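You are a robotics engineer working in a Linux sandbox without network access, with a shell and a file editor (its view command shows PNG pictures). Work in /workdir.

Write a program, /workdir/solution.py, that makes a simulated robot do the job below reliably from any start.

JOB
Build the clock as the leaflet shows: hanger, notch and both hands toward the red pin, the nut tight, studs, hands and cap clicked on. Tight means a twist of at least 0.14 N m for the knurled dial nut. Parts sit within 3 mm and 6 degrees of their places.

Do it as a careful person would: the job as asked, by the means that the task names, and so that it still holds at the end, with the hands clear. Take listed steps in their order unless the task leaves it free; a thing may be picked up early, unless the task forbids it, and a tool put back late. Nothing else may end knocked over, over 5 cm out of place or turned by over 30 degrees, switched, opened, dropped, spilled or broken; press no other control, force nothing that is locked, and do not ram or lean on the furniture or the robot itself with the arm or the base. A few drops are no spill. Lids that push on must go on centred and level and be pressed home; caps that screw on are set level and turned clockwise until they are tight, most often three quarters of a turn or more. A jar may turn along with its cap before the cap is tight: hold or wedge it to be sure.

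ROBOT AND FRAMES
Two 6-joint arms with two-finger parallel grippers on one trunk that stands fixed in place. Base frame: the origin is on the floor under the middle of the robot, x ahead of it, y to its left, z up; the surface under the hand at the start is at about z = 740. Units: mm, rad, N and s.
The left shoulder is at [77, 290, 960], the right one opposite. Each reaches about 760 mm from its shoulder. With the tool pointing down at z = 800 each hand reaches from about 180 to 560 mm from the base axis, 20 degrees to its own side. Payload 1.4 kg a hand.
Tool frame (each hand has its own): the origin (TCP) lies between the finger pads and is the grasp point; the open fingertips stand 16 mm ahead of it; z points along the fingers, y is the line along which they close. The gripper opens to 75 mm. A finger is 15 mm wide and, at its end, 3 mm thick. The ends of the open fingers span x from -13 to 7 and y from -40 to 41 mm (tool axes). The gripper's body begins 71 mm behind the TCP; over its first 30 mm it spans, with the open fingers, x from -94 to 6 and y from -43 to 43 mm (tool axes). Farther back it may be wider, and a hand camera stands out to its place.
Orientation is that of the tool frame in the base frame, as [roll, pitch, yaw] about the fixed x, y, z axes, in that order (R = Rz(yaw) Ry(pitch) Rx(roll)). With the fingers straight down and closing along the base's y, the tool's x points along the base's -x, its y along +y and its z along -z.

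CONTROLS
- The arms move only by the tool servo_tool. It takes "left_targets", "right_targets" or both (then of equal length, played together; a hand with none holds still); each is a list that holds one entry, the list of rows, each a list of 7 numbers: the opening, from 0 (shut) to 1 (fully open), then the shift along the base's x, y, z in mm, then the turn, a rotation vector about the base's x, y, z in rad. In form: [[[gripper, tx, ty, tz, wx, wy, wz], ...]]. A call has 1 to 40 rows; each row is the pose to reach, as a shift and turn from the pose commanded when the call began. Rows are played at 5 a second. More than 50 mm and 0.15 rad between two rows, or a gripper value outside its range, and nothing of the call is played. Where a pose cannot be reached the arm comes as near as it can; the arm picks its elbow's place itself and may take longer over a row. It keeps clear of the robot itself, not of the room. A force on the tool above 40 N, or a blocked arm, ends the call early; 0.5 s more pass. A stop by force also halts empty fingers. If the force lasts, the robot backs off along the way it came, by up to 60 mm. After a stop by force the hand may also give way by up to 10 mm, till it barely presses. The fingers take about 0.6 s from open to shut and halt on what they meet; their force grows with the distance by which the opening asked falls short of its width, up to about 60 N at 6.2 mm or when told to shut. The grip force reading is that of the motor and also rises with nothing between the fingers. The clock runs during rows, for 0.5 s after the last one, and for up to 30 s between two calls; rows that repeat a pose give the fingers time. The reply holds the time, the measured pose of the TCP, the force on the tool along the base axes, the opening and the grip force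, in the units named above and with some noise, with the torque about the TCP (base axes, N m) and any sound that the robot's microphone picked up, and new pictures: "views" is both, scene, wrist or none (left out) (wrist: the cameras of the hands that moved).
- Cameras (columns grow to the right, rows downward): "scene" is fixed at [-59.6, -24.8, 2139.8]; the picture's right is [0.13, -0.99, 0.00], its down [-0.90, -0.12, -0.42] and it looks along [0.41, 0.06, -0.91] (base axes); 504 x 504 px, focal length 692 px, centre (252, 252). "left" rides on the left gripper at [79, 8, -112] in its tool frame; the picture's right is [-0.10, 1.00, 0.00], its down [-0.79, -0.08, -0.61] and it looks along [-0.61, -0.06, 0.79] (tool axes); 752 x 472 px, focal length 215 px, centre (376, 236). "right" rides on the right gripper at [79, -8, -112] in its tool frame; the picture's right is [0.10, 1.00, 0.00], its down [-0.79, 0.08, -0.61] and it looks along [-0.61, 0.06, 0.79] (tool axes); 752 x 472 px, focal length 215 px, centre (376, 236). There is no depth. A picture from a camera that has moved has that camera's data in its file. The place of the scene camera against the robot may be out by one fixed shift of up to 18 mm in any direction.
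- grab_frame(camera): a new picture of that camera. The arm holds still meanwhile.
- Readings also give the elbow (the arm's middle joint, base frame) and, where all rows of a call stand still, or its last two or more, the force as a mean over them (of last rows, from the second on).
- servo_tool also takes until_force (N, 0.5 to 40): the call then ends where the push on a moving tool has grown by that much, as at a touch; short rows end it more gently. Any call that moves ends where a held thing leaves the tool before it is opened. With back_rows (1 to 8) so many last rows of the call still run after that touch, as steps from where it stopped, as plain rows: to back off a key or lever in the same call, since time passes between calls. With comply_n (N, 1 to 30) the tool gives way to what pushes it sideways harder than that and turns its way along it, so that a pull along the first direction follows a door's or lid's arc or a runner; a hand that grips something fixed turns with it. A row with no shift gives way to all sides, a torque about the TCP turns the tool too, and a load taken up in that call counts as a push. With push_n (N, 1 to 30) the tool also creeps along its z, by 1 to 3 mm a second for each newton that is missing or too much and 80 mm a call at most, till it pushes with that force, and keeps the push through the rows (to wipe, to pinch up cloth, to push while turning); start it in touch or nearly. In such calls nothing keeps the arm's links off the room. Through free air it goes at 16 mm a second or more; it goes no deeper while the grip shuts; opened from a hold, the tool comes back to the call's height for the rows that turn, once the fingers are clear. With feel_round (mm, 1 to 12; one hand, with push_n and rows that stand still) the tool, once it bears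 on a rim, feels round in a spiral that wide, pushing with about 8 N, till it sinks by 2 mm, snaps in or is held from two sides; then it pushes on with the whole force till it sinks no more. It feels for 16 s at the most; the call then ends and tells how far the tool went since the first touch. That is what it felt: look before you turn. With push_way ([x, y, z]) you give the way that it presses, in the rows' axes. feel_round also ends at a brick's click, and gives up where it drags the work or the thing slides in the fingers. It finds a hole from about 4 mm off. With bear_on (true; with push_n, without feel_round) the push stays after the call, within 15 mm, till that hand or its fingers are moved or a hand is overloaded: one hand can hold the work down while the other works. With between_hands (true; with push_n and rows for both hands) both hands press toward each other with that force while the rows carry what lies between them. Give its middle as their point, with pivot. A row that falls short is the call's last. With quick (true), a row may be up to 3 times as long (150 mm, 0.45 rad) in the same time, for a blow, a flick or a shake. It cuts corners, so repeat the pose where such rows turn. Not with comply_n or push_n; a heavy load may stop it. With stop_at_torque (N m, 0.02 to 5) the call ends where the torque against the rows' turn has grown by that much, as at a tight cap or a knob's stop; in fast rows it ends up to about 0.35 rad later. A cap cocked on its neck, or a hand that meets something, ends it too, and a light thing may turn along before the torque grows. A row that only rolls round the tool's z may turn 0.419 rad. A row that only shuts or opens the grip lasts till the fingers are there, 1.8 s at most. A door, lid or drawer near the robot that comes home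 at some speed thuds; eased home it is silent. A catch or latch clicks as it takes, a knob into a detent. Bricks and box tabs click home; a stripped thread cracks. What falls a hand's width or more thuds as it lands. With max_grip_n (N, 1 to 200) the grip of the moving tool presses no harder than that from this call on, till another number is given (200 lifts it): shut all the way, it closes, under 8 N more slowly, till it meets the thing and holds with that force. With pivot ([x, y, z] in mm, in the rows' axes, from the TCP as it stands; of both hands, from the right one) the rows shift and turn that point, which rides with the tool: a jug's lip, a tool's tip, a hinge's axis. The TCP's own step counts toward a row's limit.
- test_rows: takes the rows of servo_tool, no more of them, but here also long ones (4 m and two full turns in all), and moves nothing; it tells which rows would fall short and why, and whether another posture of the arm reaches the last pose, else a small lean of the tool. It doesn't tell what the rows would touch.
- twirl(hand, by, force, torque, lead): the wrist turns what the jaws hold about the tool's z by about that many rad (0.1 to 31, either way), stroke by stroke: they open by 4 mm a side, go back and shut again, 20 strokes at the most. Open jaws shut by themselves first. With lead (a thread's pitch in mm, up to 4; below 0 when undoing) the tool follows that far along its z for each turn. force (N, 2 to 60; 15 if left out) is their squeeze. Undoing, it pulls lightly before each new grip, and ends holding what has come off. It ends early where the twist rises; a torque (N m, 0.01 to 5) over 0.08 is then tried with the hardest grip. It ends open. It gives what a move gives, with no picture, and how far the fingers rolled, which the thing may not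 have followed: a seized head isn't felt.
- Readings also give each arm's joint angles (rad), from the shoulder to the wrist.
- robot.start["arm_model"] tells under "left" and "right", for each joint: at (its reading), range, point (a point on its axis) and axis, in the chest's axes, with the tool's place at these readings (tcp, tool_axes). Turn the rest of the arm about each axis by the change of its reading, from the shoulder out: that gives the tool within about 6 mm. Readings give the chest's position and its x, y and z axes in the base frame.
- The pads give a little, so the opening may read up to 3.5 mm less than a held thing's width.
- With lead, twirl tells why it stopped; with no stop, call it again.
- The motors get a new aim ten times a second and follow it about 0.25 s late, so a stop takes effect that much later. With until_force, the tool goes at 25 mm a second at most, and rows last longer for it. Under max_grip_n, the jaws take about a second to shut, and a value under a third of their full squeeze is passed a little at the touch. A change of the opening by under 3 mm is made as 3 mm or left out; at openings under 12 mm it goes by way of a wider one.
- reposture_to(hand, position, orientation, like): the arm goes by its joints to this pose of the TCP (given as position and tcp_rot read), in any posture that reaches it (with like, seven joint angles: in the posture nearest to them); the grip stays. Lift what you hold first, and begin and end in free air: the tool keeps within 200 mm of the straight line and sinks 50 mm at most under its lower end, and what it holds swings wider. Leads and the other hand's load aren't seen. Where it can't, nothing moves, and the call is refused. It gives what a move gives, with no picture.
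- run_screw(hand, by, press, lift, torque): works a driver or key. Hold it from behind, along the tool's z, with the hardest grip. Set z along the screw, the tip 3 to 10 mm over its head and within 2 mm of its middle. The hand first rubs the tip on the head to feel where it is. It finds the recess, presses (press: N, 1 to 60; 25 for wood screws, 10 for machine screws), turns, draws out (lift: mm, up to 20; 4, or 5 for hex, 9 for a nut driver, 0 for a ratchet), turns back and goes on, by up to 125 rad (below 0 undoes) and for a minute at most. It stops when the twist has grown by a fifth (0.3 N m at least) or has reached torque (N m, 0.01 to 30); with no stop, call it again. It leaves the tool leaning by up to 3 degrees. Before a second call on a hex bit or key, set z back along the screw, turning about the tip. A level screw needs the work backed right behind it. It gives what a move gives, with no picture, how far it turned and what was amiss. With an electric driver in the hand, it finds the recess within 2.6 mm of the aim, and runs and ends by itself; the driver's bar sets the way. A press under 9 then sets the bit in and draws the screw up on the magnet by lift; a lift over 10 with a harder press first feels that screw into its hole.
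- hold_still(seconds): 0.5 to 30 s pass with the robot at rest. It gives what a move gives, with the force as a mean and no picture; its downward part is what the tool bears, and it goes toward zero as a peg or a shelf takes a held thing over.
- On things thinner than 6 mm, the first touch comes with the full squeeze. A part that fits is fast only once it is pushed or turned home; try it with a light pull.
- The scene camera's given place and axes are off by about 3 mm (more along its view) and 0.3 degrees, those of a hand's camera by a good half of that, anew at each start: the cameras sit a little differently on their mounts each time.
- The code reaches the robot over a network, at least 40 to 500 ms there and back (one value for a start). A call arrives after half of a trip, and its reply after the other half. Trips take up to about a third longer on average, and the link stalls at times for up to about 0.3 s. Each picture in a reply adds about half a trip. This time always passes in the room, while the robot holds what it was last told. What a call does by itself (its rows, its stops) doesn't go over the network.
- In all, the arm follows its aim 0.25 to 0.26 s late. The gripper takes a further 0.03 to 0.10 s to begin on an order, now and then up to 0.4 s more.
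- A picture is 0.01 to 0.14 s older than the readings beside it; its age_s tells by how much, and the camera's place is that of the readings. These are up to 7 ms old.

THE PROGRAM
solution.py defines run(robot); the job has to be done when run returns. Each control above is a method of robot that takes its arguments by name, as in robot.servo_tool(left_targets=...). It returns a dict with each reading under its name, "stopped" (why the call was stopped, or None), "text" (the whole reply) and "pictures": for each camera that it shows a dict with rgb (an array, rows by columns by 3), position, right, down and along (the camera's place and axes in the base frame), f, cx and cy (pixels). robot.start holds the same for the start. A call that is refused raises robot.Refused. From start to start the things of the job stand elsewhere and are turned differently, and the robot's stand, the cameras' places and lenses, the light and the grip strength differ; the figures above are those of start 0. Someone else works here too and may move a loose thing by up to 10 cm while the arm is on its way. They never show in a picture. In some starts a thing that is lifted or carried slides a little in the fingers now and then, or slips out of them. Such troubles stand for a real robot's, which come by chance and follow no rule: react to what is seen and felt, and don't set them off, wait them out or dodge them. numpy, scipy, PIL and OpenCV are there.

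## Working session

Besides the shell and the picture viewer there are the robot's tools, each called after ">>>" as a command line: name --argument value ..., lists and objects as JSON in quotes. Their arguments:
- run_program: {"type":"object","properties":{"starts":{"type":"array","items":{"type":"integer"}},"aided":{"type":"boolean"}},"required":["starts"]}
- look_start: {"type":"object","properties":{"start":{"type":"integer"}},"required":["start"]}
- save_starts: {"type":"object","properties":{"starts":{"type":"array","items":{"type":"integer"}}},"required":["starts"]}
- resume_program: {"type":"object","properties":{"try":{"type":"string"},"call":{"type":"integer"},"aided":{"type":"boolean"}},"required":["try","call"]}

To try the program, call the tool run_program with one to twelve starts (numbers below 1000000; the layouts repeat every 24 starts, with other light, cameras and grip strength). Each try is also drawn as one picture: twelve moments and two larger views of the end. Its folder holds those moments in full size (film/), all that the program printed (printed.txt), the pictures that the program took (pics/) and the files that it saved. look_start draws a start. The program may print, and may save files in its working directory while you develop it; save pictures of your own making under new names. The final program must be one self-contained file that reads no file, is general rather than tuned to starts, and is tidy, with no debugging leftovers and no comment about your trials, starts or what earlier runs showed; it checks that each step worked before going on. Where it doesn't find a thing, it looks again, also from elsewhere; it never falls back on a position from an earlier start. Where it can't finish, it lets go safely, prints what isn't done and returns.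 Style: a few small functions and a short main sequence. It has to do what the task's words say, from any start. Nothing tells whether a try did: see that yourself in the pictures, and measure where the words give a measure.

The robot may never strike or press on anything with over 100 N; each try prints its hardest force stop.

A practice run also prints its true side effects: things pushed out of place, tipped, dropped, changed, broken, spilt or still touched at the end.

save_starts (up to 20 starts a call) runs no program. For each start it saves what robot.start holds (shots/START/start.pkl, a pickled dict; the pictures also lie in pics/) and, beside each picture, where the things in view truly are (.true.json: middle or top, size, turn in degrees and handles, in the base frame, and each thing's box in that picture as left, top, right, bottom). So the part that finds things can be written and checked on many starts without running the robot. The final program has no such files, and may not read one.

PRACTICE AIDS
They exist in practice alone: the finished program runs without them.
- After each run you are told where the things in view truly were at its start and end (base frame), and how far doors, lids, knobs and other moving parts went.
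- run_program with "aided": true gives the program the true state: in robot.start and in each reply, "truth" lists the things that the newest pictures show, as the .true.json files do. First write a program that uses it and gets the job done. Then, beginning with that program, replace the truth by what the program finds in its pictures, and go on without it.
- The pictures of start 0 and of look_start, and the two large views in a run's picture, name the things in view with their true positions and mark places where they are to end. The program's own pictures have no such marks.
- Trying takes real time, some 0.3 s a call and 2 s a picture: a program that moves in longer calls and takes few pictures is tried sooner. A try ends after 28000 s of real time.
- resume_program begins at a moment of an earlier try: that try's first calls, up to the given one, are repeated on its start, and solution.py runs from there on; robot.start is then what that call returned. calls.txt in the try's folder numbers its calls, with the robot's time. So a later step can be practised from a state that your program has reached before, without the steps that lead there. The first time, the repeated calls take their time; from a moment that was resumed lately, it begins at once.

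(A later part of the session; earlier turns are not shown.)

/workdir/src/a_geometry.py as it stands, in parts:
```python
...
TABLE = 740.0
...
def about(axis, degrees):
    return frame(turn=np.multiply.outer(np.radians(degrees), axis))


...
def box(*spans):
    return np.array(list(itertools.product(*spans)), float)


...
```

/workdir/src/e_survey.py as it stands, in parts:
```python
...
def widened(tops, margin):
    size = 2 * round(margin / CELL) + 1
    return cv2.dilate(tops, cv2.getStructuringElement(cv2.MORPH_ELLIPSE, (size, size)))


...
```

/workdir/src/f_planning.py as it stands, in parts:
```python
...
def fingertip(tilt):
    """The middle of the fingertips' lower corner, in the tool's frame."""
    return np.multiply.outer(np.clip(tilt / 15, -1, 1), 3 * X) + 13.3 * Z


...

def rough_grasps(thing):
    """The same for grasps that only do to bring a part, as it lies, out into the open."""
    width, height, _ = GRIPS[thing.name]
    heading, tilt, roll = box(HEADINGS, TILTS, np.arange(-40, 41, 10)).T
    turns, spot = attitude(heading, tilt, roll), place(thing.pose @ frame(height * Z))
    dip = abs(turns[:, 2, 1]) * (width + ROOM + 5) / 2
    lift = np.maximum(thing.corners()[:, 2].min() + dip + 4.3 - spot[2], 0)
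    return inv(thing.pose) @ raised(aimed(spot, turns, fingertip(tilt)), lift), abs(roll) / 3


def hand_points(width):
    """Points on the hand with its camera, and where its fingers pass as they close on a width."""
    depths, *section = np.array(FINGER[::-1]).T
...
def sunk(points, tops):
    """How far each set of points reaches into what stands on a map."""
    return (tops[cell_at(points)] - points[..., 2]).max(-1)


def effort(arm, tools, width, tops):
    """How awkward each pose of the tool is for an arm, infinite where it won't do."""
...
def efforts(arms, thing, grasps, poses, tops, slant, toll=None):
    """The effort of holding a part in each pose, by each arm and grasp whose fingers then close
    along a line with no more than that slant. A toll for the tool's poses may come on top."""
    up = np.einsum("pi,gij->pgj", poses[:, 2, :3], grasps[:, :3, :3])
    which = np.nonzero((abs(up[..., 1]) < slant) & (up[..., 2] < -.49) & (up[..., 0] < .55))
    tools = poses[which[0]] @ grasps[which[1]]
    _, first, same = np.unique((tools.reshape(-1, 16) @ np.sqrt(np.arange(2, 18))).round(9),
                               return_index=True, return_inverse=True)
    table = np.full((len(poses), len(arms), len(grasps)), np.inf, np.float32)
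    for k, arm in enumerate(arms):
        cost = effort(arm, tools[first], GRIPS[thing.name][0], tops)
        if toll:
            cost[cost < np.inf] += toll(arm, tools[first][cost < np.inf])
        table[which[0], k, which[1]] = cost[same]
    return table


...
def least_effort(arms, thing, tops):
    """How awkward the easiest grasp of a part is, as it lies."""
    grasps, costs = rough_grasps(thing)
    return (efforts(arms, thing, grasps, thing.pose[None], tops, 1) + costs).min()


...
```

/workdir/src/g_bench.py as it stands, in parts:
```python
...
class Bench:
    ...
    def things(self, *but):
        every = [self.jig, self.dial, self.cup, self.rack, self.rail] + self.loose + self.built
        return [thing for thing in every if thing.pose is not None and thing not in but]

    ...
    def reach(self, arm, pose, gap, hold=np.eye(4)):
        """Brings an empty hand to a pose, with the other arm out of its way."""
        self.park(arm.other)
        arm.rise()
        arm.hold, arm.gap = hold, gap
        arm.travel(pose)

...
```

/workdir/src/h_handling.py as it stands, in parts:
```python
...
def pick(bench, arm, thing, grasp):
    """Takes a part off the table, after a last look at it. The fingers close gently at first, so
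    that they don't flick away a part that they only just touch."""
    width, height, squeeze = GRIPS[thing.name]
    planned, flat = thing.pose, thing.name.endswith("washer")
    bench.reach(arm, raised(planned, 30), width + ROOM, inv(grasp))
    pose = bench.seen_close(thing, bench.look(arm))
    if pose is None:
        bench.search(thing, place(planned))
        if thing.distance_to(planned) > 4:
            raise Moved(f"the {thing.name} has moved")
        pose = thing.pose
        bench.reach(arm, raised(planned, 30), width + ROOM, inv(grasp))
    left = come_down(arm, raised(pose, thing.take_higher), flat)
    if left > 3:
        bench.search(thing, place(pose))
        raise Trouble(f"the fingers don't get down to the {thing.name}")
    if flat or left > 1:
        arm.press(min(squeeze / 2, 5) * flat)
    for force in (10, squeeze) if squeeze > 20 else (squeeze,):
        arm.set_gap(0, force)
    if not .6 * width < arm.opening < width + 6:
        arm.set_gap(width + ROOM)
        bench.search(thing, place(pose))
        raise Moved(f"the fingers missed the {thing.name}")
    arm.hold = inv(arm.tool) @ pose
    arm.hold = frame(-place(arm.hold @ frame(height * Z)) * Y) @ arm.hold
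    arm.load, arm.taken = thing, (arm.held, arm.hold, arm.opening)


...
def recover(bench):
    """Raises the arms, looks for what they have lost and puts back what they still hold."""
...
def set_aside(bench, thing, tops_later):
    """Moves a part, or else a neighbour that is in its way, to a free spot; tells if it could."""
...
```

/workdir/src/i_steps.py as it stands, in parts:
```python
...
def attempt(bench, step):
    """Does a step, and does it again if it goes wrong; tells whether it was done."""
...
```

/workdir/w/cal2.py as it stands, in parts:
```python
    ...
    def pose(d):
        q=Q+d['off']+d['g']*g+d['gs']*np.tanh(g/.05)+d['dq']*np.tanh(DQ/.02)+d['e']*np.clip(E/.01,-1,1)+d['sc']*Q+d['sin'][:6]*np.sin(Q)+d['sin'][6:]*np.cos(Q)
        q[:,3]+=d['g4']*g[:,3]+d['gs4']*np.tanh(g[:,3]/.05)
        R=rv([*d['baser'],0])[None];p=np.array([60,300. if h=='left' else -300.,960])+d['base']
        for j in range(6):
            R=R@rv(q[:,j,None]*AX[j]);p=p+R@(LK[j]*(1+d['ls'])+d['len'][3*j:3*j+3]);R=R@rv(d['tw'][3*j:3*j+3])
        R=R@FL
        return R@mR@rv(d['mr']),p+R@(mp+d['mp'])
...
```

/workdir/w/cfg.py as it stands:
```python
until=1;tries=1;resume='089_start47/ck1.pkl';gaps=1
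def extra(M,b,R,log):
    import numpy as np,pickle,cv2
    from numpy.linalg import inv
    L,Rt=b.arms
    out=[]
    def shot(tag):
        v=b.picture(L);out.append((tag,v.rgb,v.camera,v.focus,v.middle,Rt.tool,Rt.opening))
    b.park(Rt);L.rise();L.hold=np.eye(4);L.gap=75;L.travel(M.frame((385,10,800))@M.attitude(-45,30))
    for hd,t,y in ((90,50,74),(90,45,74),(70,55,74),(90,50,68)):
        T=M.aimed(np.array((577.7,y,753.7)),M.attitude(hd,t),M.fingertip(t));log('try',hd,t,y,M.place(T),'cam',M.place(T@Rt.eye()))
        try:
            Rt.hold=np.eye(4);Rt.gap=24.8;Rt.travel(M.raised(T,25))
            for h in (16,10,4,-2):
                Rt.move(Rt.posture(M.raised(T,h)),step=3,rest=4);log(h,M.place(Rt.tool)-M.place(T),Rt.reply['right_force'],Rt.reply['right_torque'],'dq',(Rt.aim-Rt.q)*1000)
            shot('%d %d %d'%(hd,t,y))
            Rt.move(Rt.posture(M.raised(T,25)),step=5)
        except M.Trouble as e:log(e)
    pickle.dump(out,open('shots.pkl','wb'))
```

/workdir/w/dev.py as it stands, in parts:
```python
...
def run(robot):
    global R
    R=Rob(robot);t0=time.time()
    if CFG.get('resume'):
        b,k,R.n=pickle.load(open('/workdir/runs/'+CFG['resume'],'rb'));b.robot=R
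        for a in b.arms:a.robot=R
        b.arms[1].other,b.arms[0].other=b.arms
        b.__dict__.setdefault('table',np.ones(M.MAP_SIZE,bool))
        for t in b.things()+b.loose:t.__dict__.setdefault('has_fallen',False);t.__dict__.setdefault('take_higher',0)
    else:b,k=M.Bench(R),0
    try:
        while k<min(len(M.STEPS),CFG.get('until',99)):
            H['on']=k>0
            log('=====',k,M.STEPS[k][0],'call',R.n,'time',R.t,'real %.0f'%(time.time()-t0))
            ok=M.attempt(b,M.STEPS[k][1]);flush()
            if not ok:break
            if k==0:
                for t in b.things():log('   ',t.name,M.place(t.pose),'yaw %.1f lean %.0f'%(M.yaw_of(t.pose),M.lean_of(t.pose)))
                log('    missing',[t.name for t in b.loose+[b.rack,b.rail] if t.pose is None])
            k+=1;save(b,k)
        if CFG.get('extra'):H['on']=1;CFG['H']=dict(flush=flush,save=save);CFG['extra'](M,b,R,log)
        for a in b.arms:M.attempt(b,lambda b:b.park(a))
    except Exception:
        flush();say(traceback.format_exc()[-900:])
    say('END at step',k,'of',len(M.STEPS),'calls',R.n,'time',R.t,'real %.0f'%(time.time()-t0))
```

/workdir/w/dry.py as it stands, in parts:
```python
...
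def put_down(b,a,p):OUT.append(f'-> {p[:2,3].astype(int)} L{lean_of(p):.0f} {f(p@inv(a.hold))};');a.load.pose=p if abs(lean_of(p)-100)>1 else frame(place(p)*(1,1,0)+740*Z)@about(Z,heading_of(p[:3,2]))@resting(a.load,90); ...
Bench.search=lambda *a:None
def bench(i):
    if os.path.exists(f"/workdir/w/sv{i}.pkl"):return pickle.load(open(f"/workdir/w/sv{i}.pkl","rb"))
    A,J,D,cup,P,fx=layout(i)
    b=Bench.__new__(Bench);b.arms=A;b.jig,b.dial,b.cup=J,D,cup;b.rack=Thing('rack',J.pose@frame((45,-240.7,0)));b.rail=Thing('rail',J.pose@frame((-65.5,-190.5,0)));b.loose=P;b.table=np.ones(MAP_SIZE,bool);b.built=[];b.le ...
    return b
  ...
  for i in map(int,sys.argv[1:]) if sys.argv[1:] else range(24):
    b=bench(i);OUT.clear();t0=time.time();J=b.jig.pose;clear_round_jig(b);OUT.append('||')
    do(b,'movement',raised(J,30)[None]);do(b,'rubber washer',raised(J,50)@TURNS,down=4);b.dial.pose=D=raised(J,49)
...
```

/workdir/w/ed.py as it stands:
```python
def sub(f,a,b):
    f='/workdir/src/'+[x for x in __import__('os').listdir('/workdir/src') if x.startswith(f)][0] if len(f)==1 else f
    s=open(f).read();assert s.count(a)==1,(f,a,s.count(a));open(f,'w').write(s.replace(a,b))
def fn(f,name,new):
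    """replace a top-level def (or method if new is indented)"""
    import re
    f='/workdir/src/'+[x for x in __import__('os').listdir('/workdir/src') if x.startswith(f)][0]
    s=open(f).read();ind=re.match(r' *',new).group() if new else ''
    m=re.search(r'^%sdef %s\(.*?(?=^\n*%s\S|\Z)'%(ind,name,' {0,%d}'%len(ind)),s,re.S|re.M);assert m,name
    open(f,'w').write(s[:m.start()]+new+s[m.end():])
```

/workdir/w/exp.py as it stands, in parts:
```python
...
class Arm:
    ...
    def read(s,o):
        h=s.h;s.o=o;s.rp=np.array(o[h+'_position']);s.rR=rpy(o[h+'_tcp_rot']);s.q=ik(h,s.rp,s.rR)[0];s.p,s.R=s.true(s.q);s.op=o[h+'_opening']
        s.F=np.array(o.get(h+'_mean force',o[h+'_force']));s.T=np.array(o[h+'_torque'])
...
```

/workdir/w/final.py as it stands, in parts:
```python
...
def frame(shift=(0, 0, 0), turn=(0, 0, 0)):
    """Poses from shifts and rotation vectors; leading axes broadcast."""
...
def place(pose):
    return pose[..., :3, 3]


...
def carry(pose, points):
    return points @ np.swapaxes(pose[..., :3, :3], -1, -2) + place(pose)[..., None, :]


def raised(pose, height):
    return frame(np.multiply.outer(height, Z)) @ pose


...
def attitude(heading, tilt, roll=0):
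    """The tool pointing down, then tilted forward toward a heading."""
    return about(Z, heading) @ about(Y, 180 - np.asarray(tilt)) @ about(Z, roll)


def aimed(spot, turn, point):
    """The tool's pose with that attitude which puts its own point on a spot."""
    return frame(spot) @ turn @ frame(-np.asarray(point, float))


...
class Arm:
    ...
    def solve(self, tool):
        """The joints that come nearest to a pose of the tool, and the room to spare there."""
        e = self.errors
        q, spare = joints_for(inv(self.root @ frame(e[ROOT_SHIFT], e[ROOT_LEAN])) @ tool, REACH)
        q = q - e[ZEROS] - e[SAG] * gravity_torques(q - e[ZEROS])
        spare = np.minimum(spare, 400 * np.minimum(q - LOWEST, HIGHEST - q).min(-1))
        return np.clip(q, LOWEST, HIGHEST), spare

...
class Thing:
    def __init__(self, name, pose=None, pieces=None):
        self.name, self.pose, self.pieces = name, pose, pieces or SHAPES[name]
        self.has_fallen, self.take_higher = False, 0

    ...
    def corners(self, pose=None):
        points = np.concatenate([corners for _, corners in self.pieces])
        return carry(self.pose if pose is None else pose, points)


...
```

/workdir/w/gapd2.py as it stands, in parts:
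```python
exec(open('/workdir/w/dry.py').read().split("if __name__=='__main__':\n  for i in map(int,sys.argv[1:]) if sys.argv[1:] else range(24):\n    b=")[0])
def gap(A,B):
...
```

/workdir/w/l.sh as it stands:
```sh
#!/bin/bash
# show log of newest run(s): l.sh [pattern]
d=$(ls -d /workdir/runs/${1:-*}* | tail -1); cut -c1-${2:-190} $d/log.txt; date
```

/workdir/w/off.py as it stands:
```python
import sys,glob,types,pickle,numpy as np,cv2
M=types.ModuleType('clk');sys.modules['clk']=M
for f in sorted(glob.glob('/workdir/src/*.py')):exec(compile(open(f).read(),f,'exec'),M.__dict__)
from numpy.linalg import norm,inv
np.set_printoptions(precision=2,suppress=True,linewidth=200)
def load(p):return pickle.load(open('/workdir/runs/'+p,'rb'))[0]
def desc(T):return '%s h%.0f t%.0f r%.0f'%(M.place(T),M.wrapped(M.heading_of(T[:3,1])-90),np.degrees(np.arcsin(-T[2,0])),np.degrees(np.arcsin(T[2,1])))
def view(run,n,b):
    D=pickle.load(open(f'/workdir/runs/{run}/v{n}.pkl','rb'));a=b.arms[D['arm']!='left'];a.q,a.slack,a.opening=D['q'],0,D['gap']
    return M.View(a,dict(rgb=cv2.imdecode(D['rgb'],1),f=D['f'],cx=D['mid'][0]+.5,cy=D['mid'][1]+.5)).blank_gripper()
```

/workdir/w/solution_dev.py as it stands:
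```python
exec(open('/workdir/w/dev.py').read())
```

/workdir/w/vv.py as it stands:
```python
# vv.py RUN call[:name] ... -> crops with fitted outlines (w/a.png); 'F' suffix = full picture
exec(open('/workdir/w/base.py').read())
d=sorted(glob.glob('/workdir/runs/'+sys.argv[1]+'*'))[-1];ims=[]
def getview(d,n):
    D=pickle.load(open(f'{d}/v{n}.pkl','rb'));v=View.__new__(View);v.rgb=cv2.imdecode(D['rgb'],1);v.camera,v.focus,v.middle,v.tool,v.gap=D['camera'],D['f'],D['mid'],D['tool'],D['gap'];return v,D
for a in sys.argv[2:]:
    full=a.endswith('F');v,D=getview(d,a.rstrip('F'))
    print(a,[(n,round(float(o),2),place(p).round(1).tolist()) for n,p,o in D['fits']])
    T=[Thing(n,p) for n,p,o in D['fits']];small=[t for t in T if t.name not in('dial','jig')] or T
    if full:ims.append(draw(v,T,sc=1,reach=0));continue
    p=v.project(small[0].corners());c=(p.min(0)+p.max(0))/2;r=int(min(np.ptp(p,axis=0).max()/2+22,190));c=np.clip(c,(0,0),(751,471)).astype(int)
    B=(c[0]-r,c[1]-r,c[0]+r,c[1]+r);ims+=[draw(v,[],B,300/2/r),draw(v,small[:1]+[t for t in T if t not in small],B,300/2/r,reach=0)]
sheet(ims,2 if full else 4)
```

View /workdir/w/a.png

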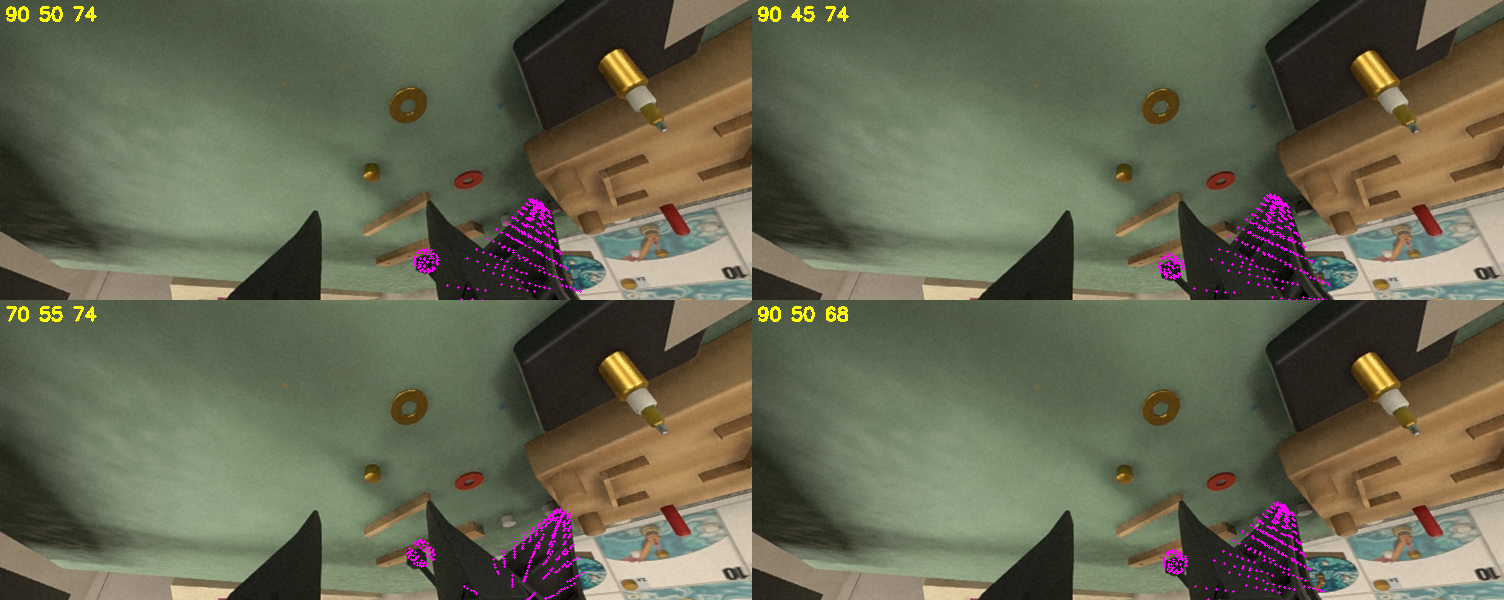

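```bash
cd /workdir && cat > w/tmp.py <<'E'
exec(open('/workdir/w/off.py').read())
globals().update({k:v for k,v in M.__dict__.items() if not k.startswith('__') and k not in('load','view','desc')})
b=load('089_start47/ck1.pkl');b.arms[1].other,b.arms[0].other=b.arms
t=min([t for t in b.loose if t.name=='stud'],key=lambda t:norm(place(t.pose)-(577,74,740)))
tops=b.tops(b.things(t))
for back,up in ((0,0),(0,3),(2.5,0),(2.5,2),(4,2)):
    heading, tilt, roll = box(np.arange(0,360,5), TILTS, np.arange(-40, 41, 5)).T
    turns, spot = attitude(heading, tilt, roll), place(t.pose @ frame((9.5+up) * Z))
    dip = abs(turns[:, 2, 1]) * (13.8 + ROOM + 5) / 2
    lift = np.maximum(740 + dip + 4.3 - spot[2], 0)
    fw=turns[:,:3,2]*(1,1,0);fw/=norm(fw,axis=1)[:,None]+1e-9
    T=raised(aimed(spot-back*fw, turns, fingertip(tilt)), lift)
    print('back',back,'up',up)
    for a in b.arms:
        e=effort(a,T,13.8,tops)+abs(roll)/3
        for k in np.argsort(e)[:4]:
            if e[k]<99:
                P=hand_points(13.8);P[P[:,0]>60,1]+=8*a.side;P=carry(T[k],P)
                mg=max([m for m in (2,4,6,8,10) if sunk(P,widened(tops,m))<=-1])
                print('  ',a.name,heading[k],tilt[k],roll[k],desc(T[k]),'e %.1f spare %.0f margin %d'%(e[k],a.solve(T[k])[1],mg),'gap to jig %.1f'%(b.jig.pose[1,3]-60-P[P[:,2]<772][:,1].max()),'cam',place(T[k]@a.eye()))
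E
python3 w/tmp.py; grep -A12 "^def widened\|^def relief" src/e_survey.py
```

```text
back 0 up 0
   left 300.0 20.0 25.0 [575.64  74.82 762.93] h-84 t18 r8 e 15.2 spare 10 margin 2 gap to jig 2.2 cam [561.66 184.11 846.46]
   left 295.0 20.0 25.0 [575.75  75.   762.93] h-89 t18 r8 e 15.5 spare 9 margin 2 gap to jig 1.9 cam [571.34 185.1  846.46]
   left 290.0 20.0 25.0 [575.86  75.17 762.93] h-94 t18 r8 e 15.9 spare 8 margin 2 gap to jig -0.5 cam [581.07 185.23 846.46]
   left 290.0 20.0 20.0 [576.12  75.16 762.96] h-89 t19 r7 e 16.1 spare 4 margin 2 gap to jig 3.4 cam [574.59 186.22 845.31]
   right 70.0 55.0 0.0 [574.6   65.1  759.59] h70 t55 r0 e 5.6 spare 35 margin 2 gap to jig 2.3 cam [535.44 -66.81 759.84]
   right 75.0 50.0 0.0 [575.6   65.75 760.35] h75 t50 r0 e 6.0 spare 13 margin 2 gap to jig 3.0 cam [548.23 -68.55 772.57]
   right 80.0 50.0 0.0 [576.3   65.59 760.35] h80 t50 r0 e 6.5 spare 3 margin 4 gap to jig 4.1 cam [560.74 -70.58 772.57]
   right 80.0 50.0 -5.0 [576.04  65.63 760.34] h83 t50 r-4 e 6.7 spare 6 margin 4 gap to jig 4.9 cam [567.31 -71.08 773.34]
back 0 up 3
   left 305.0 20.0 20.0 [575.81  74.69 765.96] h-74 t19 r7 e 14.0 spare 8 margin 2 gap to jig 2.2 cam [545.58 181.57 848.31]
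   left 295.0 25.0 25.0 [575.25  76.05 765.7 ] h-88 t23 r10 e 14.2 spare 26 margin 2 gap to jig 2.1 cam [567.94 192.4  840.06]
   left 300.0 20.0 20.0 [575.9   74.86 765.96] h-79 t19 r7 e 14.4 spare 7 margin 2 gap to jig 3.0 cam [555.1  183.97 848.31]
   left 300.0 20.0 30.0 [575.39  74.8  765.89] h-88 t17 r10 e 14.5 spare 14 margin 4 gap to jig 4.1 cam [568.18 183.71 850.77]
   right 70.0 55.0 0.0 [574.6   65.1  762.59] h70 t55 r0 e 5.6 spare 36 margin 2 gap to jig 2.3 cam [535.44 -66.81 762.84]
   right 75.0 50.0 0.0 [575.6   65.75 763.35] h75 t50 r0 e 6.0 spare 13 margin 2 gap to jig 3.0 cam [548.23 -68.55 775.57]
   right 80.0 50.0 0.0 [576.3   65.59 763.35] h80 t50 r0 e 6.6 spare 3 margin 4 gap to jig 4.1 cam [560.74 -70.58 775.57]
   right 80.0 50.0 -5.0 [576.04  65.63 763.34] h83 t50 r-4 e 6.7 spare 6 margin 4 gap to jig 4.9 cam [567.31 -71.08 776.34]
back 2.5 up 0
   left 50.0 55.0 -20.0 [569.38  65.36 759.44] h62 t50 r-16 e 14.5 spare 6 margin 2 gap to jig 2.1 cam [494.42 -50.82 760.99]
   left 50.0 55.0 -25.0 [569.16  65.47 759.36] h65 t48 r-20 e 15.4 spare 10 margin 2 gap to jig 2.7 cam [499.98 -54.21 762.38]
   left 50.0 55.0 -30.0 [568.94  65.57 760.16] h68 t45 r-24 e 16.6 spare 13 margin 2 gap to jig 3.2 cam [505.61 -57.25 765.13]
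   left 45.0 60.0 -35.0 [567.48  65.9  760.48] h64 t45 r-30 e 17.5 spare 39 margin 2 gap to jig 2.3 cam [499.22 -54.27 756.22]
   right 70.0 50.0 0.0 [574.06  63.61 760.35] h70 t50 r0 e 3.4 spare 24 margin 4 gap to jig 4.3 cam [535.09 -67.79 772.57]
   right 70.0 55.0 0.0 [573.75  62.76 759.59] h70 t55 r0 e 3.6 spare 37 margin 4 gap to jig 4.6 cam [534.59 -69.16 759.84]
   right 75.0 50.0 0.0 [574.95  63.33 760.35] h75 t50 r0 e 3.8 spare 14 margin 4 gap to jig 5.4 cam [547.58 -70.97 772.57]
   right 80.0 50.0 0.0 [575.87  63.13 760.35] h80 t50 r0 e 4.7 spare 4 margin 6 gap to jig 6.6 cam [560.31 -73.04 772.57]
back 2.5 up 2
   left 50.0 55.0 -20.0 [569.38  65.36 761.44] h62 t50 r-16 e 14.5 spare 6 margin 2 gap to jig 2.1 cam [494.42 -50.82 762.99]
   left 50.0 55.0 -25.0 [569.16  65.47 761.36] h65 t48 r-20 e 15.4 spare 10 margin 2 gap to jig 2.7 cam [499.98 -54.21 764.38]
   left 50.0 55.0 -30.0 [568.94  65.57 761.26] h68 t45 r-24 e 16.6 spare 13 margin 2 gap to jig 3.2 cam [505.61 -57.25 766.22]
   left 50.0 60.0 -30.0 [568.41  64.95 760.4 ] h66 t49 r-26 e 16.9 spare 12 margin 2 gap to jig 3.2 cam [505.14 -57.81 753.6 ]
   right 70.0 50.0 0.0 [574.06  63.61 762.35] h70 t50 r0 e 3.4 spare 24 margin 4 gap to jig 4.3 cam [535.09 -67.79 774.57]
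   right 70.0 55.0 0.0 [573.75  62.76 761.59] h70 t55 r0 e 3.6 spare 37 margin 4 gap to jig 4.6 cam [534.59 -69.16 761.84]
   right 75.0 50.0 0.0 [574.95  63.33 762.35] h75 t50 r0 e 3.8 spare 14 margin 4 gap to jig 5.4 cam [547.58 -70.97 774.57]
   right 80.0 50.0 0.0 [575.87  63.13 762.35] h80 t50 r0 e 4.7 spare 4 margin 6 gap to jig 6.6 cam [560.31 -73.04 774.57]
back 4 up 2
   left 50.0 50.0 -20.0 [569.    64.9  762.21] h63 t46 r-15 e 14.3 spare 6 margin 2 gap to jig 2.5 cam [494.46 -50.77 775.71]
   left 50.0 55.0 -20.0 [568.42  64.21 761.44] h62 t50 r-16 e 14.6 spare 6 margin 2 gap to jig 3.3 cam [493.46 -51.97 762.99]
   left 50.0 55.0 -30.0 [567.97  64.42 761.26] h68 t45 r-24 e 14.6 spare 13 margin 4 gap to jig 4.3 cam [504.65 -58.4  766.22]
   left 50.0 55.0 -15.0 [568.64  64.09 761.5 ] h59 t52 r-12 e 15.1 spare 2 margin 2 gap to jig 2.8 cam [488.01 -48.25 762.06]
   right 75.0 50.0 0.0 [574.56  61.88 762.35] h75 t50 r0 e 2.8 spare 15 margin 6 gap to jig 6.9 cam [547.2  -72.42 774.57]
   right 65.0 50.0 0.0 [572.56  62.61 762.35] h65 t50 r0 e 3.2 spare 33 margin 4 gap to jig 4.6 cam [522.28 -64.89 774.57]
   right 65.0 45.0 0.0 [572.97  63.5  763.03] h65 t45 r0 e 3.3 spare 17 margin 4 gap to jig 4.2 cam [523.37 -62.57 787.12]
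   right 70.0 50.0 0.0 [573.54  62.2  762.35] h70 t50 r0 e 3.4 spare 25 margin 4 gap to jig 5.7 cam [534.57 -69.2  774.57]
def relief(things):
    """A map of how high the things stand."""
    tops = np.zeros(MAP_SIZE, np.float32)
    pieces = [carry(thing.pose, corners) for thing in things for _, corners in thing.pieces]
    for corners in sorted(pieces, key=lambda corners: corners[:, 2].max()):
        cells = (corners[:, 1::-1] - MAP_LOW[::-1]) / CELL
        cv2.fillConvexPoly(tops, np.int32(cells[hull_of(cells)].round()), corners[:, 2].max())
    return tops


def widened(tops, margin):
    size = 2 * round(margin / CELL) + 1
    return cv2.dilate(tops, cv2.getStructuringElement(cv2.MORPH_ELLIPSE, (size, size)))


def footprint(things, margin=0):
    return widened(relief(things), margin) > 0


def table_map(views):
    """The cells that the table's top covers."""
    seen, table = top_view(views, TABLE, "table")
    bare = cv2.morphologyEx(np.uint8(table > .6 * seen), cv2.MORPH_OPEN, np.ones((15, 15)))
```

```bash
cd /workdir && python3 - <<'E'
import sys;sys.path.insert(0,'w')
from ed import *
fn('f','rough_grasps','''def rough_grasps(thing):
    """The same for grasps that only do to bring a part, as it lies, out into the open: rolled
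    ones, and ones that stay a little short of its middle."""
    width, height, _ = GRIPS[thing.name]
    heading, tilt, roll, short = np.r_[box(HEADINGS, TILTS, np.arange(-40, 41, 10), (0,)),
                                       box(HEADINGS, TILTS, (0,), (3,))].T
    turns = attitude(heading, tilt, roll)
    spots = place(thing.pose @ frame(height * Z)) - short[:, None] * about(Z, heading)[:, :3, 0]
    dip = abs(turns[:, 2, 1]) * (width + ROOM + 5) / 2
    lift = np.maximum(thing.corners()[:, 2].min() + dip + 4.3 - spots[:, 2], 0)
    return inv(thing.pose) @ raised(aimed(spots, turns, fingertip(tilt)), lift), (abs(roll) + short) / 3
''')
sub('f','''    along a line with no more than that slant. A toll for the tool's poses may come on top."""''',
'''    along a line with no more than that slant. A toll for the tool's poses may come on top, and
    those that have been tried on this part before count as worse."""''')
sub('f','''        if toll:
''','''        for tried in thing.tried:
            cost += 1.5 * (norm(carry(tools[first], SIGHT) - carry(tried, SIGHT), axis=-1).max(1) < 10)
        if toll:
''')
sub('c','self.has_fallen, self.take_higher = False, 0','self.has_fallen, self.take_higher, self.tried = False, 0, []')
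sub('h','''    bench.reach(arm, raised(planned, 30), width + ROOM, inv(grasp))
    pose = bench.seen''','''    thing.tried.append(planned @ grasp)
    bench.reach(arm, raised(planned, 30), width + ROOM, inv(grasp))
    pose = bench.seen''')
fn('i','clear_round_jig','''def bring_into_open(bench, part):
    """Moves a part that lies on another, or would be hard to take once the dial is on the jig."""
    mounted = Thing("dial", raised(bench.jig.pose, 49))
    for _ in range(4):
        if part.pose is None:
            return
        maps = bench.tops(bench.things(part)), bench.tops(bench.things(part, bench.dial) + [mounted])
        now, later = (least_effort(bench.arms, part, tops) for tops in maps)
        if later < now + 2 and part.corners()[:, 2].min() < TABLE + 4:
            return
        with suppress(Moved):
            if not set_aside(bench, part, maps[1]):
                return


def clear_round_jig(bench):
    for part in bench.loose:
        attempt(bench, lambda bench: bring_into_open(bench, part))
''')
s=open('w/dev.py').read()
s=s.replace("t.__dict__.setdefault('take_higher',0)","t.__dict__.setdefault('take_higher',0);t.__dict__.setdefault('tried',[])")
open('w/dev.py','w').write(s)
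s=open('w/dry.py').read()
s=s.replace('''return pickle.load(open(f"/workdir/w/sv{i}.pkl","rb"))''','''
        b=pickle.load(open(f"/workdir/w/sv{i}.pkl","rb"));[t.__dict__.setdefault('tried',[]) for t in b.loose];return b''').replace("Bench.search=lambda *a:None","Bench.search=lambda *a:None\ndef recover(b):pass")
open('w/dry.py','w').write(s)
E
grep -A4 "^def carry" src/a_geometry.py; echo "until=99;tries=3;resume='089_start47/ck1.pkl'" > w/cfg.py
```

```text
def carry(pose, points):
    return points @ np.swapaxes(pose[..., :3, :3], -1, -2) + place(pose)[..., None, :]


def raised(pose, height):
```

>>> resume_program --try "089_start47" --call 72 --aided true

```text
start 47: the program ran to its end; ended at 1392 s after 448 calls; force stops 0; side effects: none; picture: runs/093_start47/film.png
truly, at the start (base frame, mm): clock movement middle [418.0, 145.0, 769.0], turned -5.0 degrees; poured dial middle [575.0, 385.0, 795.0], turned -125.0 degrees; rubber washer middle [468.0, 44.0, 741.0], turned 164.0 degrees; brass washer middle [373.0, 58.0, 741.0], turned -156.0 degrees; knurled dial nut middle [319.0, 206.0, 744.0], turned 64.0 degrees; hour stud middle [680.0, 125.0, 747.0], turned -116.0 degrees; hour stud middle [575.0, 77.0, 747.0], turned 145.0 degrees; hour stud middle [531.0, -36.0, 747.0], turned -117.0 degrees; hour stud middle [569.0, 38.0, 747.0], turned 60.0 degrees; short hour hand middle [279.0, 472.0, 744.0], turned -16.0 degrees; long minute hand middle [501.0, 286.0, 744.0], turned -165.0 degrees; centre cap middle [390.0, 3.0, 745.0], turned -59.0 degrees
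truly, at the end (base frame, mm): poured dial middle [520.0, 150.0, 792.0], turned -90.0 degrees; brass washer middle [520.0, 150.0, 796.0], turned -173.0 degrees; knurled dial nut middle [520.0, 150.0, 801.0], turned 29.0 degrees; hour stud middle [520.0, 216.0, 797.0], turned -94.0 degrees; hour stud middle [520.0, 84.0, 797.0], turned 136.0 degrees; hour stud middle [454.0, 149.0, 797.0], turned -107.0 degrees; hour stud middle [586.0, 150.0, 797.0], turned -1.0 degrees; short hour hand middle [539.0, 150.0, 812.0], turned -91.0 degrees; long minute hand middle [552.0, 150.0, 820.0], turned -91.0 degrees; centre cap middle [520.0, 150.0, 830.0], turned 41.0 degrees
the fingers don't get down to the stud
the stud doesn't click
the left arm stopped: out of reach
END at step 15 of 15 calls 520 time 1392.1 real 1349
```

```bash
cd /workdir && w/l.sh 093 300 | grep -v "twist\|stroke\|press " | sed 's/  */ /g' | awk 'BEGIN{f=1} /===== 2/{f=0} /===== 8/{f=1} /===== 12/{f=0} /=====|##|!!|push|False/{if(!f)print} f{print}' | head -150
```

```text
===== 1 making room call 72 time 0 real 0
72 pick right stud [577.7 73.7 740. ] lean 0 [573.9 63.1 760.3] h70 t50 r0
74 still True [575.7 75.1 740.3] yaw 0.00 TRUE [575.0, 77.0, 747.0] yaw 145.0 tilt 0
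76 sink r [1.5 2.2 9.6] F [-3.1, -2.1, 1.6]
76 search stud [575.7 75.1 740.3]
86 found [577.6 74. 740. ] lean 0 TRUE [575.0, 77.0, 747.0] yaw 145.0 tilt 0
## the fingers don't get down to the stud
86 pick right stud [577.6 74. 740. ] lean 0 [575.6 62.9 760.3] h80 t50 r0
89 still True [577.9 72.7 739.6] yaw 0.00 TRUE [575.0, 77.0, 747.0] yaw 145.0 tilt 0
93 sink r [ 0.5 2.6 -0.1] F [-2.3, -0.2, 0.7]
94 gap 0 12.90 [576.6 64.2 759.2] h80 t50 r-1
95 picked, opening 12.60 tool off [ 1.7 1.6 -1.3]
95 put_down right [376. -64. 740.] lean 0 [370.8 -70.2 759.4] h50 t50 r-0
99 sink r [1.8 2.5 6.7] F [-1.3, -1.6, 3.2]
101 search stud [376. -64. 740.]
111 found [375.4 -62.4 740. ] lean 0 TRUE [373.0, -59.0, 747.0] yaw 115.0 tilt 0
===== 2 the movement call 111 time 266.70 real 91
## movement [ 0.6 -0.2 0.4]
## built_in movement 0.55 [ 1.5 -2.2 -1.1] 1.43
===== 3 the rubber washer call 130 time 312.30 real 128
## built_in rubber washer 0.61 [-1.3 -0.6 0.6] 0.00
===== 4 the dial call 153 time 351.20 real 160
## dial 0.60 [580. 385. 794.]
## dial in hand 0.75 [ 0.5 -0.4 -0.1] [-0. 0.1 -0.7] off [-4.4 -1.6 71.9] [ 0.8 1.1 -1. ]
## dial in hand 0.76 [ 0.4 1.4 -0.6] [0.1 0. 0. ] off [-1.7 2.6 53.5] [0.2 0.4 0.4]
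## dial on 0.75 [-1.5 -1.7 1.6] [-0.1 0. -0.1]
===== 5 the brass washer call 181 time 420.30 real 230
## built_in brass washer 0.88 [ 0.7 -0.6 -0.9] -0.00
===== 6 the nut call 201 time 464.10 real 275
## built_in nut 0.63 [-0.7 0.5 0.9] -0.00
===== 7 tightening the nut call 222 time 511.30 real 317
 !! 286 stopped in row 3 (left hand): the torque grew by the amount asked; the commanded pose is now the measured one None 
===== 8 stud 1 call 294 time 755.10 real 590
297 pick left stud [683.2 121.7 740. ] lean 0 [677.9 128. 764.5] h-50 t50 r0
299 still True [683.4 119.5 740.6] yaw 0.00 TRUE [680.0, 125.0, 747.0] yaw -116.0 tilt 0
304 sink l [ 1.5 -1.1 0.4] F [-2.0, 0.6, 1.2]
305 gap 0 12.90 [679.8 125.3 761.8] h-50 t50 r0
306 picked, opening 12.20 tool off [ 2.4 -2.8 -2.2]
306 line_up left [516.5 215.5 811.7] h-20 t50 r0 spare 215
309 hold change [ 0. -0. -0.] -0.0 deg seat change [ 1.5 -0.7 0.5] held [521.2 213.7 806.7] TRUE [515.0, 218.0, 816.0] yaw -85.0 tilt 1
310 can_follow True [475.8 96.1 812. ] h75 t40 r0
312 sink r [ 0.8 3. 13.4] F [-0.8, 0.1, 2.1]
315 sink l [6.1 0.2 6. ] F [-0.6, 0.6, 3.9]
316 push l 23 moved [0.5 0.2 0.4] 
319 sink l [3.5 0. 2.1] F [-0.2, -1.1, 3.7]
320 push l 23 moved [ 0.3 -0.6 0.5] 
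## the stud doesn't click
324 put_down left [684.5 120.3 740.6] lean 0 [680.2 125.2 762.4] h-50 t50 r0
331 sink l [ 2.5 -1.4 1.9] F [-2.8, 0.5, 2.3]
333 search stud [684.5 120.3 740.6]
342 found [688. 120.3 740. ] lean 0 TRUE [685.0, 123.0, 747.0] yaw -115.0 tilt 0
342 pick left stud [688. 120.3 740. ] lean 0 [681.9 130.8 759.6] h-60 t55 r0
344 still True [688. 117.2 741.2] yaw 0.00 TRUE [685.0, 123.0, 747.0] yaw -115.0 tilt 0
347 sink l [ 0.7 -0.6 0.4] F [-2.2, 1.4, -0.4]
348 gap 0 12.60 [683.2 126.4 761.9] h-60 t55 r0
349 picked, opening 12.20 tool off [ 2.4 -4.4 2.8]
349 put_down left [328. -12. 740.] lean 0 [326.2 -2.3 761.2] h-80 t55 r0
354 sink l [ 3.4 -4.4 3.4] F [0.1, 0.2, 2.6]
356 search stud [328. -12. 740.]
367 found [327.9 -12. 740. ] lean 0 TRUE [326.0, -9.0, 747.0] yaw -135.0 tilt 0
367 pick left stud [327.9 -12. 740. ] lean 0 [326.1 -9.7 767. ] h-50 t25 r0
370 still True [329.1 -12.8 740.2] yaw 0.00 TRUE [326.0, -9.0, 747.0] yaw -135.0 tilt 0
372 sink l [-2.2 0.4 -1.2] F [0.2, 0.5, 1.7]
373 gap 0 12.60 [325. -9.5 767. ] h-50 t25 r-0
374 picked, opening 12.20 tool off [-1. 0.3 -0. ]
374 line_up left [517.5 214.3 816.8] h-10 t25 r-0 spare 112
377 hold change [-0.5 1.3 -0.2] -0.0 deg seat change [ 0.8 -1.8 0.6] held [520.8 217.1 806.5] TRUE [519.0, 219.0, 814.0] yaw -94.0 tilt 4
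378 can_follow True [471.6 96.2 810.6] h45 t50 r0
380 sink r [ 2.1 3.7 13.9] F [-0.7, 0.0, 2.3]
382 sink l [-1.8 0.4 8.1] F [0.7, -0.5, 3.8]
383 sink l [ 0.1 -0.6 8.2] F [-1.4, -0.1, 4.6]
384 sink l [ 1.2 -0.7 8. ] F [-3.3, 0.2, 2.9]
385 sink l [ 4.6 -0.6 8.1] F [0.0, -0.1, 3.1]
386 sink l [1.3 0.2 8.2] F [-0.6, 0.4, 3.0]
389 sink l [0.2 2.6 3.8] F [-1.7, 0.1, 4.0]
 !! 390 None snap 
390 push l 23 moved [-0.3 0.2 -0.6] snap
391 built [522.6 213.3 790. ]
===== 9 stud 2 call 391 time 1035.30 real 956
393 pick left stud [571.2 34.8 740. ] lean 0 [564.9 31.1 765.2] h30 t45 r0
396 still True [572.4 35.6 740.4] yaw 0.00 TRUE [569.0, 38.0, 747.0] yaw 60.0 tilt 0
399 sink l [ 0.3 -1.1 0.1] F [0.3, -0.5, 0.3]
400 gap 0 12.60 [567.3 30.3 765.1] h30 t45 r-0
401 picked, opening 12.20 tool off [ 2.5 -0.9 -0.2]
401 line_up left [582.6 150.7 814.6] h-30 t45 r-0 spare 116
404 hold change [-0. 0. -0.] 0.0 deg seat change [ 1. -1.3 0.2] held [587.3 146.9 806.9] TRUE [584.0, 150.0, 814.0] yaw -1.0 tilt 1
405 can_follow True [471.6 96.2 810.6] h45 t50 r0
407 sink r [ 2.1 4.6 14.1] F [-0.6, 0.1, 2.2]
411 sink l [ 1.5 -0.9 4. ] F [-3.5, 0.9, 4.5]
 !! 412 None snap 
412 push l 23 moved [-0.7 -0.7 -0.3] snap
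413 built [588.8 147.1 790. ]
===== 10 stud 3 call 413 time 1097.40 real 1039
415 pick right stud [533.7 -38.9 740. ] lean 0 [527.8 -41.1 765.8] h20 t40 r0
418 still True [533.2 -36.8 740.1] yaw 0.00 TRUE [531.0, -36.0, 747.0] yaw -117.0 tilt 0
420 sink r [-1.4 -0.5 0.1] F [0.2, -0.4, 2.0]
421 gap 0 12.60 [526.1 -39.3 765.8] h20 t40 r-0
422 picked, opening 12.20 tool off [-1.5 1.9 0.1]
422 line_up right [450. 143.6 815.8] h30 t40 r-0 spare 42
425 hold change [ 0.4 -0. 1.1] -0.0 deg seat change [ 0.4 -1.5 -0.7] held [455.1 147.6 808.8] TRUE [453.0, 152.0, 816.0] yaw -106.0 tilt 1
426 can_follow True [564.6 195. 813. ] h-45 t30 r-0
428 sink l [ 1. -0.7 13.6] F [0.2, 0.3, 4.3]
431 sink r [1.4 5.5 9. ] F [-1.1, -1.8, 4.1]
433 sink r [-0.1 0. 5.1] F [0.4, -0.6, 3.1]
 !! 434 None snap 
434 push r 23 moved [ 0.7 -0.5 0. ] snap
435 built [456.4 147.2 790. ]
===== 11 stud 4 call 435 time 1158.80 real 1123
437 pick right stud [375.4 -62.4 740. ] lean 0 [370.7 -66.4 765.8] h40 t40 r0
440 still True [377.4 -58.9 741. ] yaw 0.00 TRUE [373.0, -59.0, 747.0] yaw 115.0 tilt 0
442 sink r [-1.3 -0.2 0.2] F [0.6, -0.1, 1.1]
443 gap 0 12.90 [372. -62.6 766. ] h40 t40 r0
444 picked, opening 12.20 tool off [ 1.1 3.3 -0.1]
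444 line_up right [519. 74.9 814.7] h60 t40 r-0 spare 40
447 hold change [0.2 0.3 1.2] 0.0 deg seat change [-2.1 0.3 -0.2] held [521.6 79.7 810.2] TRUE [521.0, 81.0, 818.0] yaw 135.0 tilt 2
448 can_follow True [564. 194.1 812.9] h-30 t30 r-0
450 sink l [ 1.9 -1.9 13.7] F [0.4, 0.0, 3.5]
452 sink r [0.1 1.2 8.8] F [0.2, -0.3, 2.8]
454 sink r [4.5 4.7 8.5] F [0.1, -0.5, 3.2]
456 sink r [2.6 2.7 8.4] F [-2.7, -2.7, 2.6]
458 sink r [ 1.9 -0.3 4.5] F [0.0, -0.9, 2.2]
 !! 459 None snap 
459 push r 23 moved [ 0.5 -0.1 -0. ] snap
460 built [522.5 80.9 790. ]
===== 12 the hour hand call 460 time 1240.60 real 1212
 !! 466 None None left hand out of reach, approached as far as the arm can: row 1 (row 1: the arm would meet the robot's body; short by 3.0 mm and 0.0 rad) [-0.567, 0.087, 0.0, 2.621, 0.04, 1.752, 0.278] [-0.867, 0.271, 0.0, 1.562, 1.326, 1.574, 0.033]
## the left arm stopped: out of reach
 !! 485 None snap 
485 push l 23 moved [-0.5 0.3 -0.5] snap
===== 13 the minute hand call 486 time 1305.70 real 1264
 !! 502 None snap 
502 push l 23 moved [-0.1 -0. -0.4] snap
===== 14 the cap call 503 time 1346.50 real 1308
 !! 517 None snap 
517 push l 23 moved [-0.6 0.3 -0.1] snap
## END at step 15 of 15 calls 520 time 1392.10 real 1349
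```

```bash
cd /workdir && w/l.sh 093 200 | sed 's/  */ /g' | awk '/===== 12/{f=1} /===== 13/{f=0} f{print}'; python3 w/vv.py 093 309 404 377 425 | cut -c1-200
```

```text
===== 12 the hour hand call 460 time 1240.60 real 1212
462 pick left hour hand [275.5 451.8 740. ] lean 0 [273.8 449.5 760.8] h54 t25 r0
465 still True [277.9 453.4 740.5] yaw 73.42 TRUE [279.0, 472.0, 744.0] yaw -16.0 tilt 0
 !! 466 None None left hand out of reach, approached as far as the arm can: row 1 (row 1: the arm would meet the robot's body; short by 3.0 mm and 0.0 rad) [-0.567, 0.087, 0.0, 2.621, 0.04, 1.752, 0
## the left arm stopped: out of reach
468 pick left hour hand [275.5 451.8 740. ] lean 0 [274.2 449.2 760.8] h64 t25 r0
470 still True [277.5 454.1 740.5] yaw 73.59 TRUE [279.0, 472.0, 744.0] yaw -16.0 tilt 0
473 sink l [-1.4 0.1 0.4] F [0.4, -0.4, 1.4]
474 gap 0 12.90 [274.1 451.2 760.8] h64 t25 r-0
475 picked, opening 12.60 tool off [-0.1 1.9 -0.1]
475 line_up left [518.5 147.9 828.2] h-10 t25 r-0 spare 92
478 hold change [ 0.4 -0.2 0.5] -1.5 deg seat change [0.9 0.2 0.2] held [521.6 146.5 841.2] TRUE [538.0, 148.0, 844.0] yaw -93.0 tilt 1
481 sink l [-0.5 -0.9 12.2] F [0.2, -0.4, 3.9]
484 sink l [-0.1 -0.2 5.1] F [0.2, 0.8, 4.9]
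 !! 485 None snap 
485 push l 23 moved [-0.5 0.3 -0.5] snap
486 built [522.6 147.1 808. ]
309 [('stud', 0.0, [521.2, 213.7, 806.7]), ('dial', 0.49, [523.7, 146.4, 789.5])]
404 [('stud', 0.27, [587.6, 146.1, 807.1]), ('dial', 0.51, [523.6, 146.4, 789.2])]
377 [('stud', 0.48, [518.5, 217.6, 808.4]), ('dial', 0.66, [523.0, 145.4, 789.6])]
425 [('stud', 0.61, [454.5, 147.2, 809.2]), ('dial', 0.58, [523.0, 145.2, 788.3])]
```

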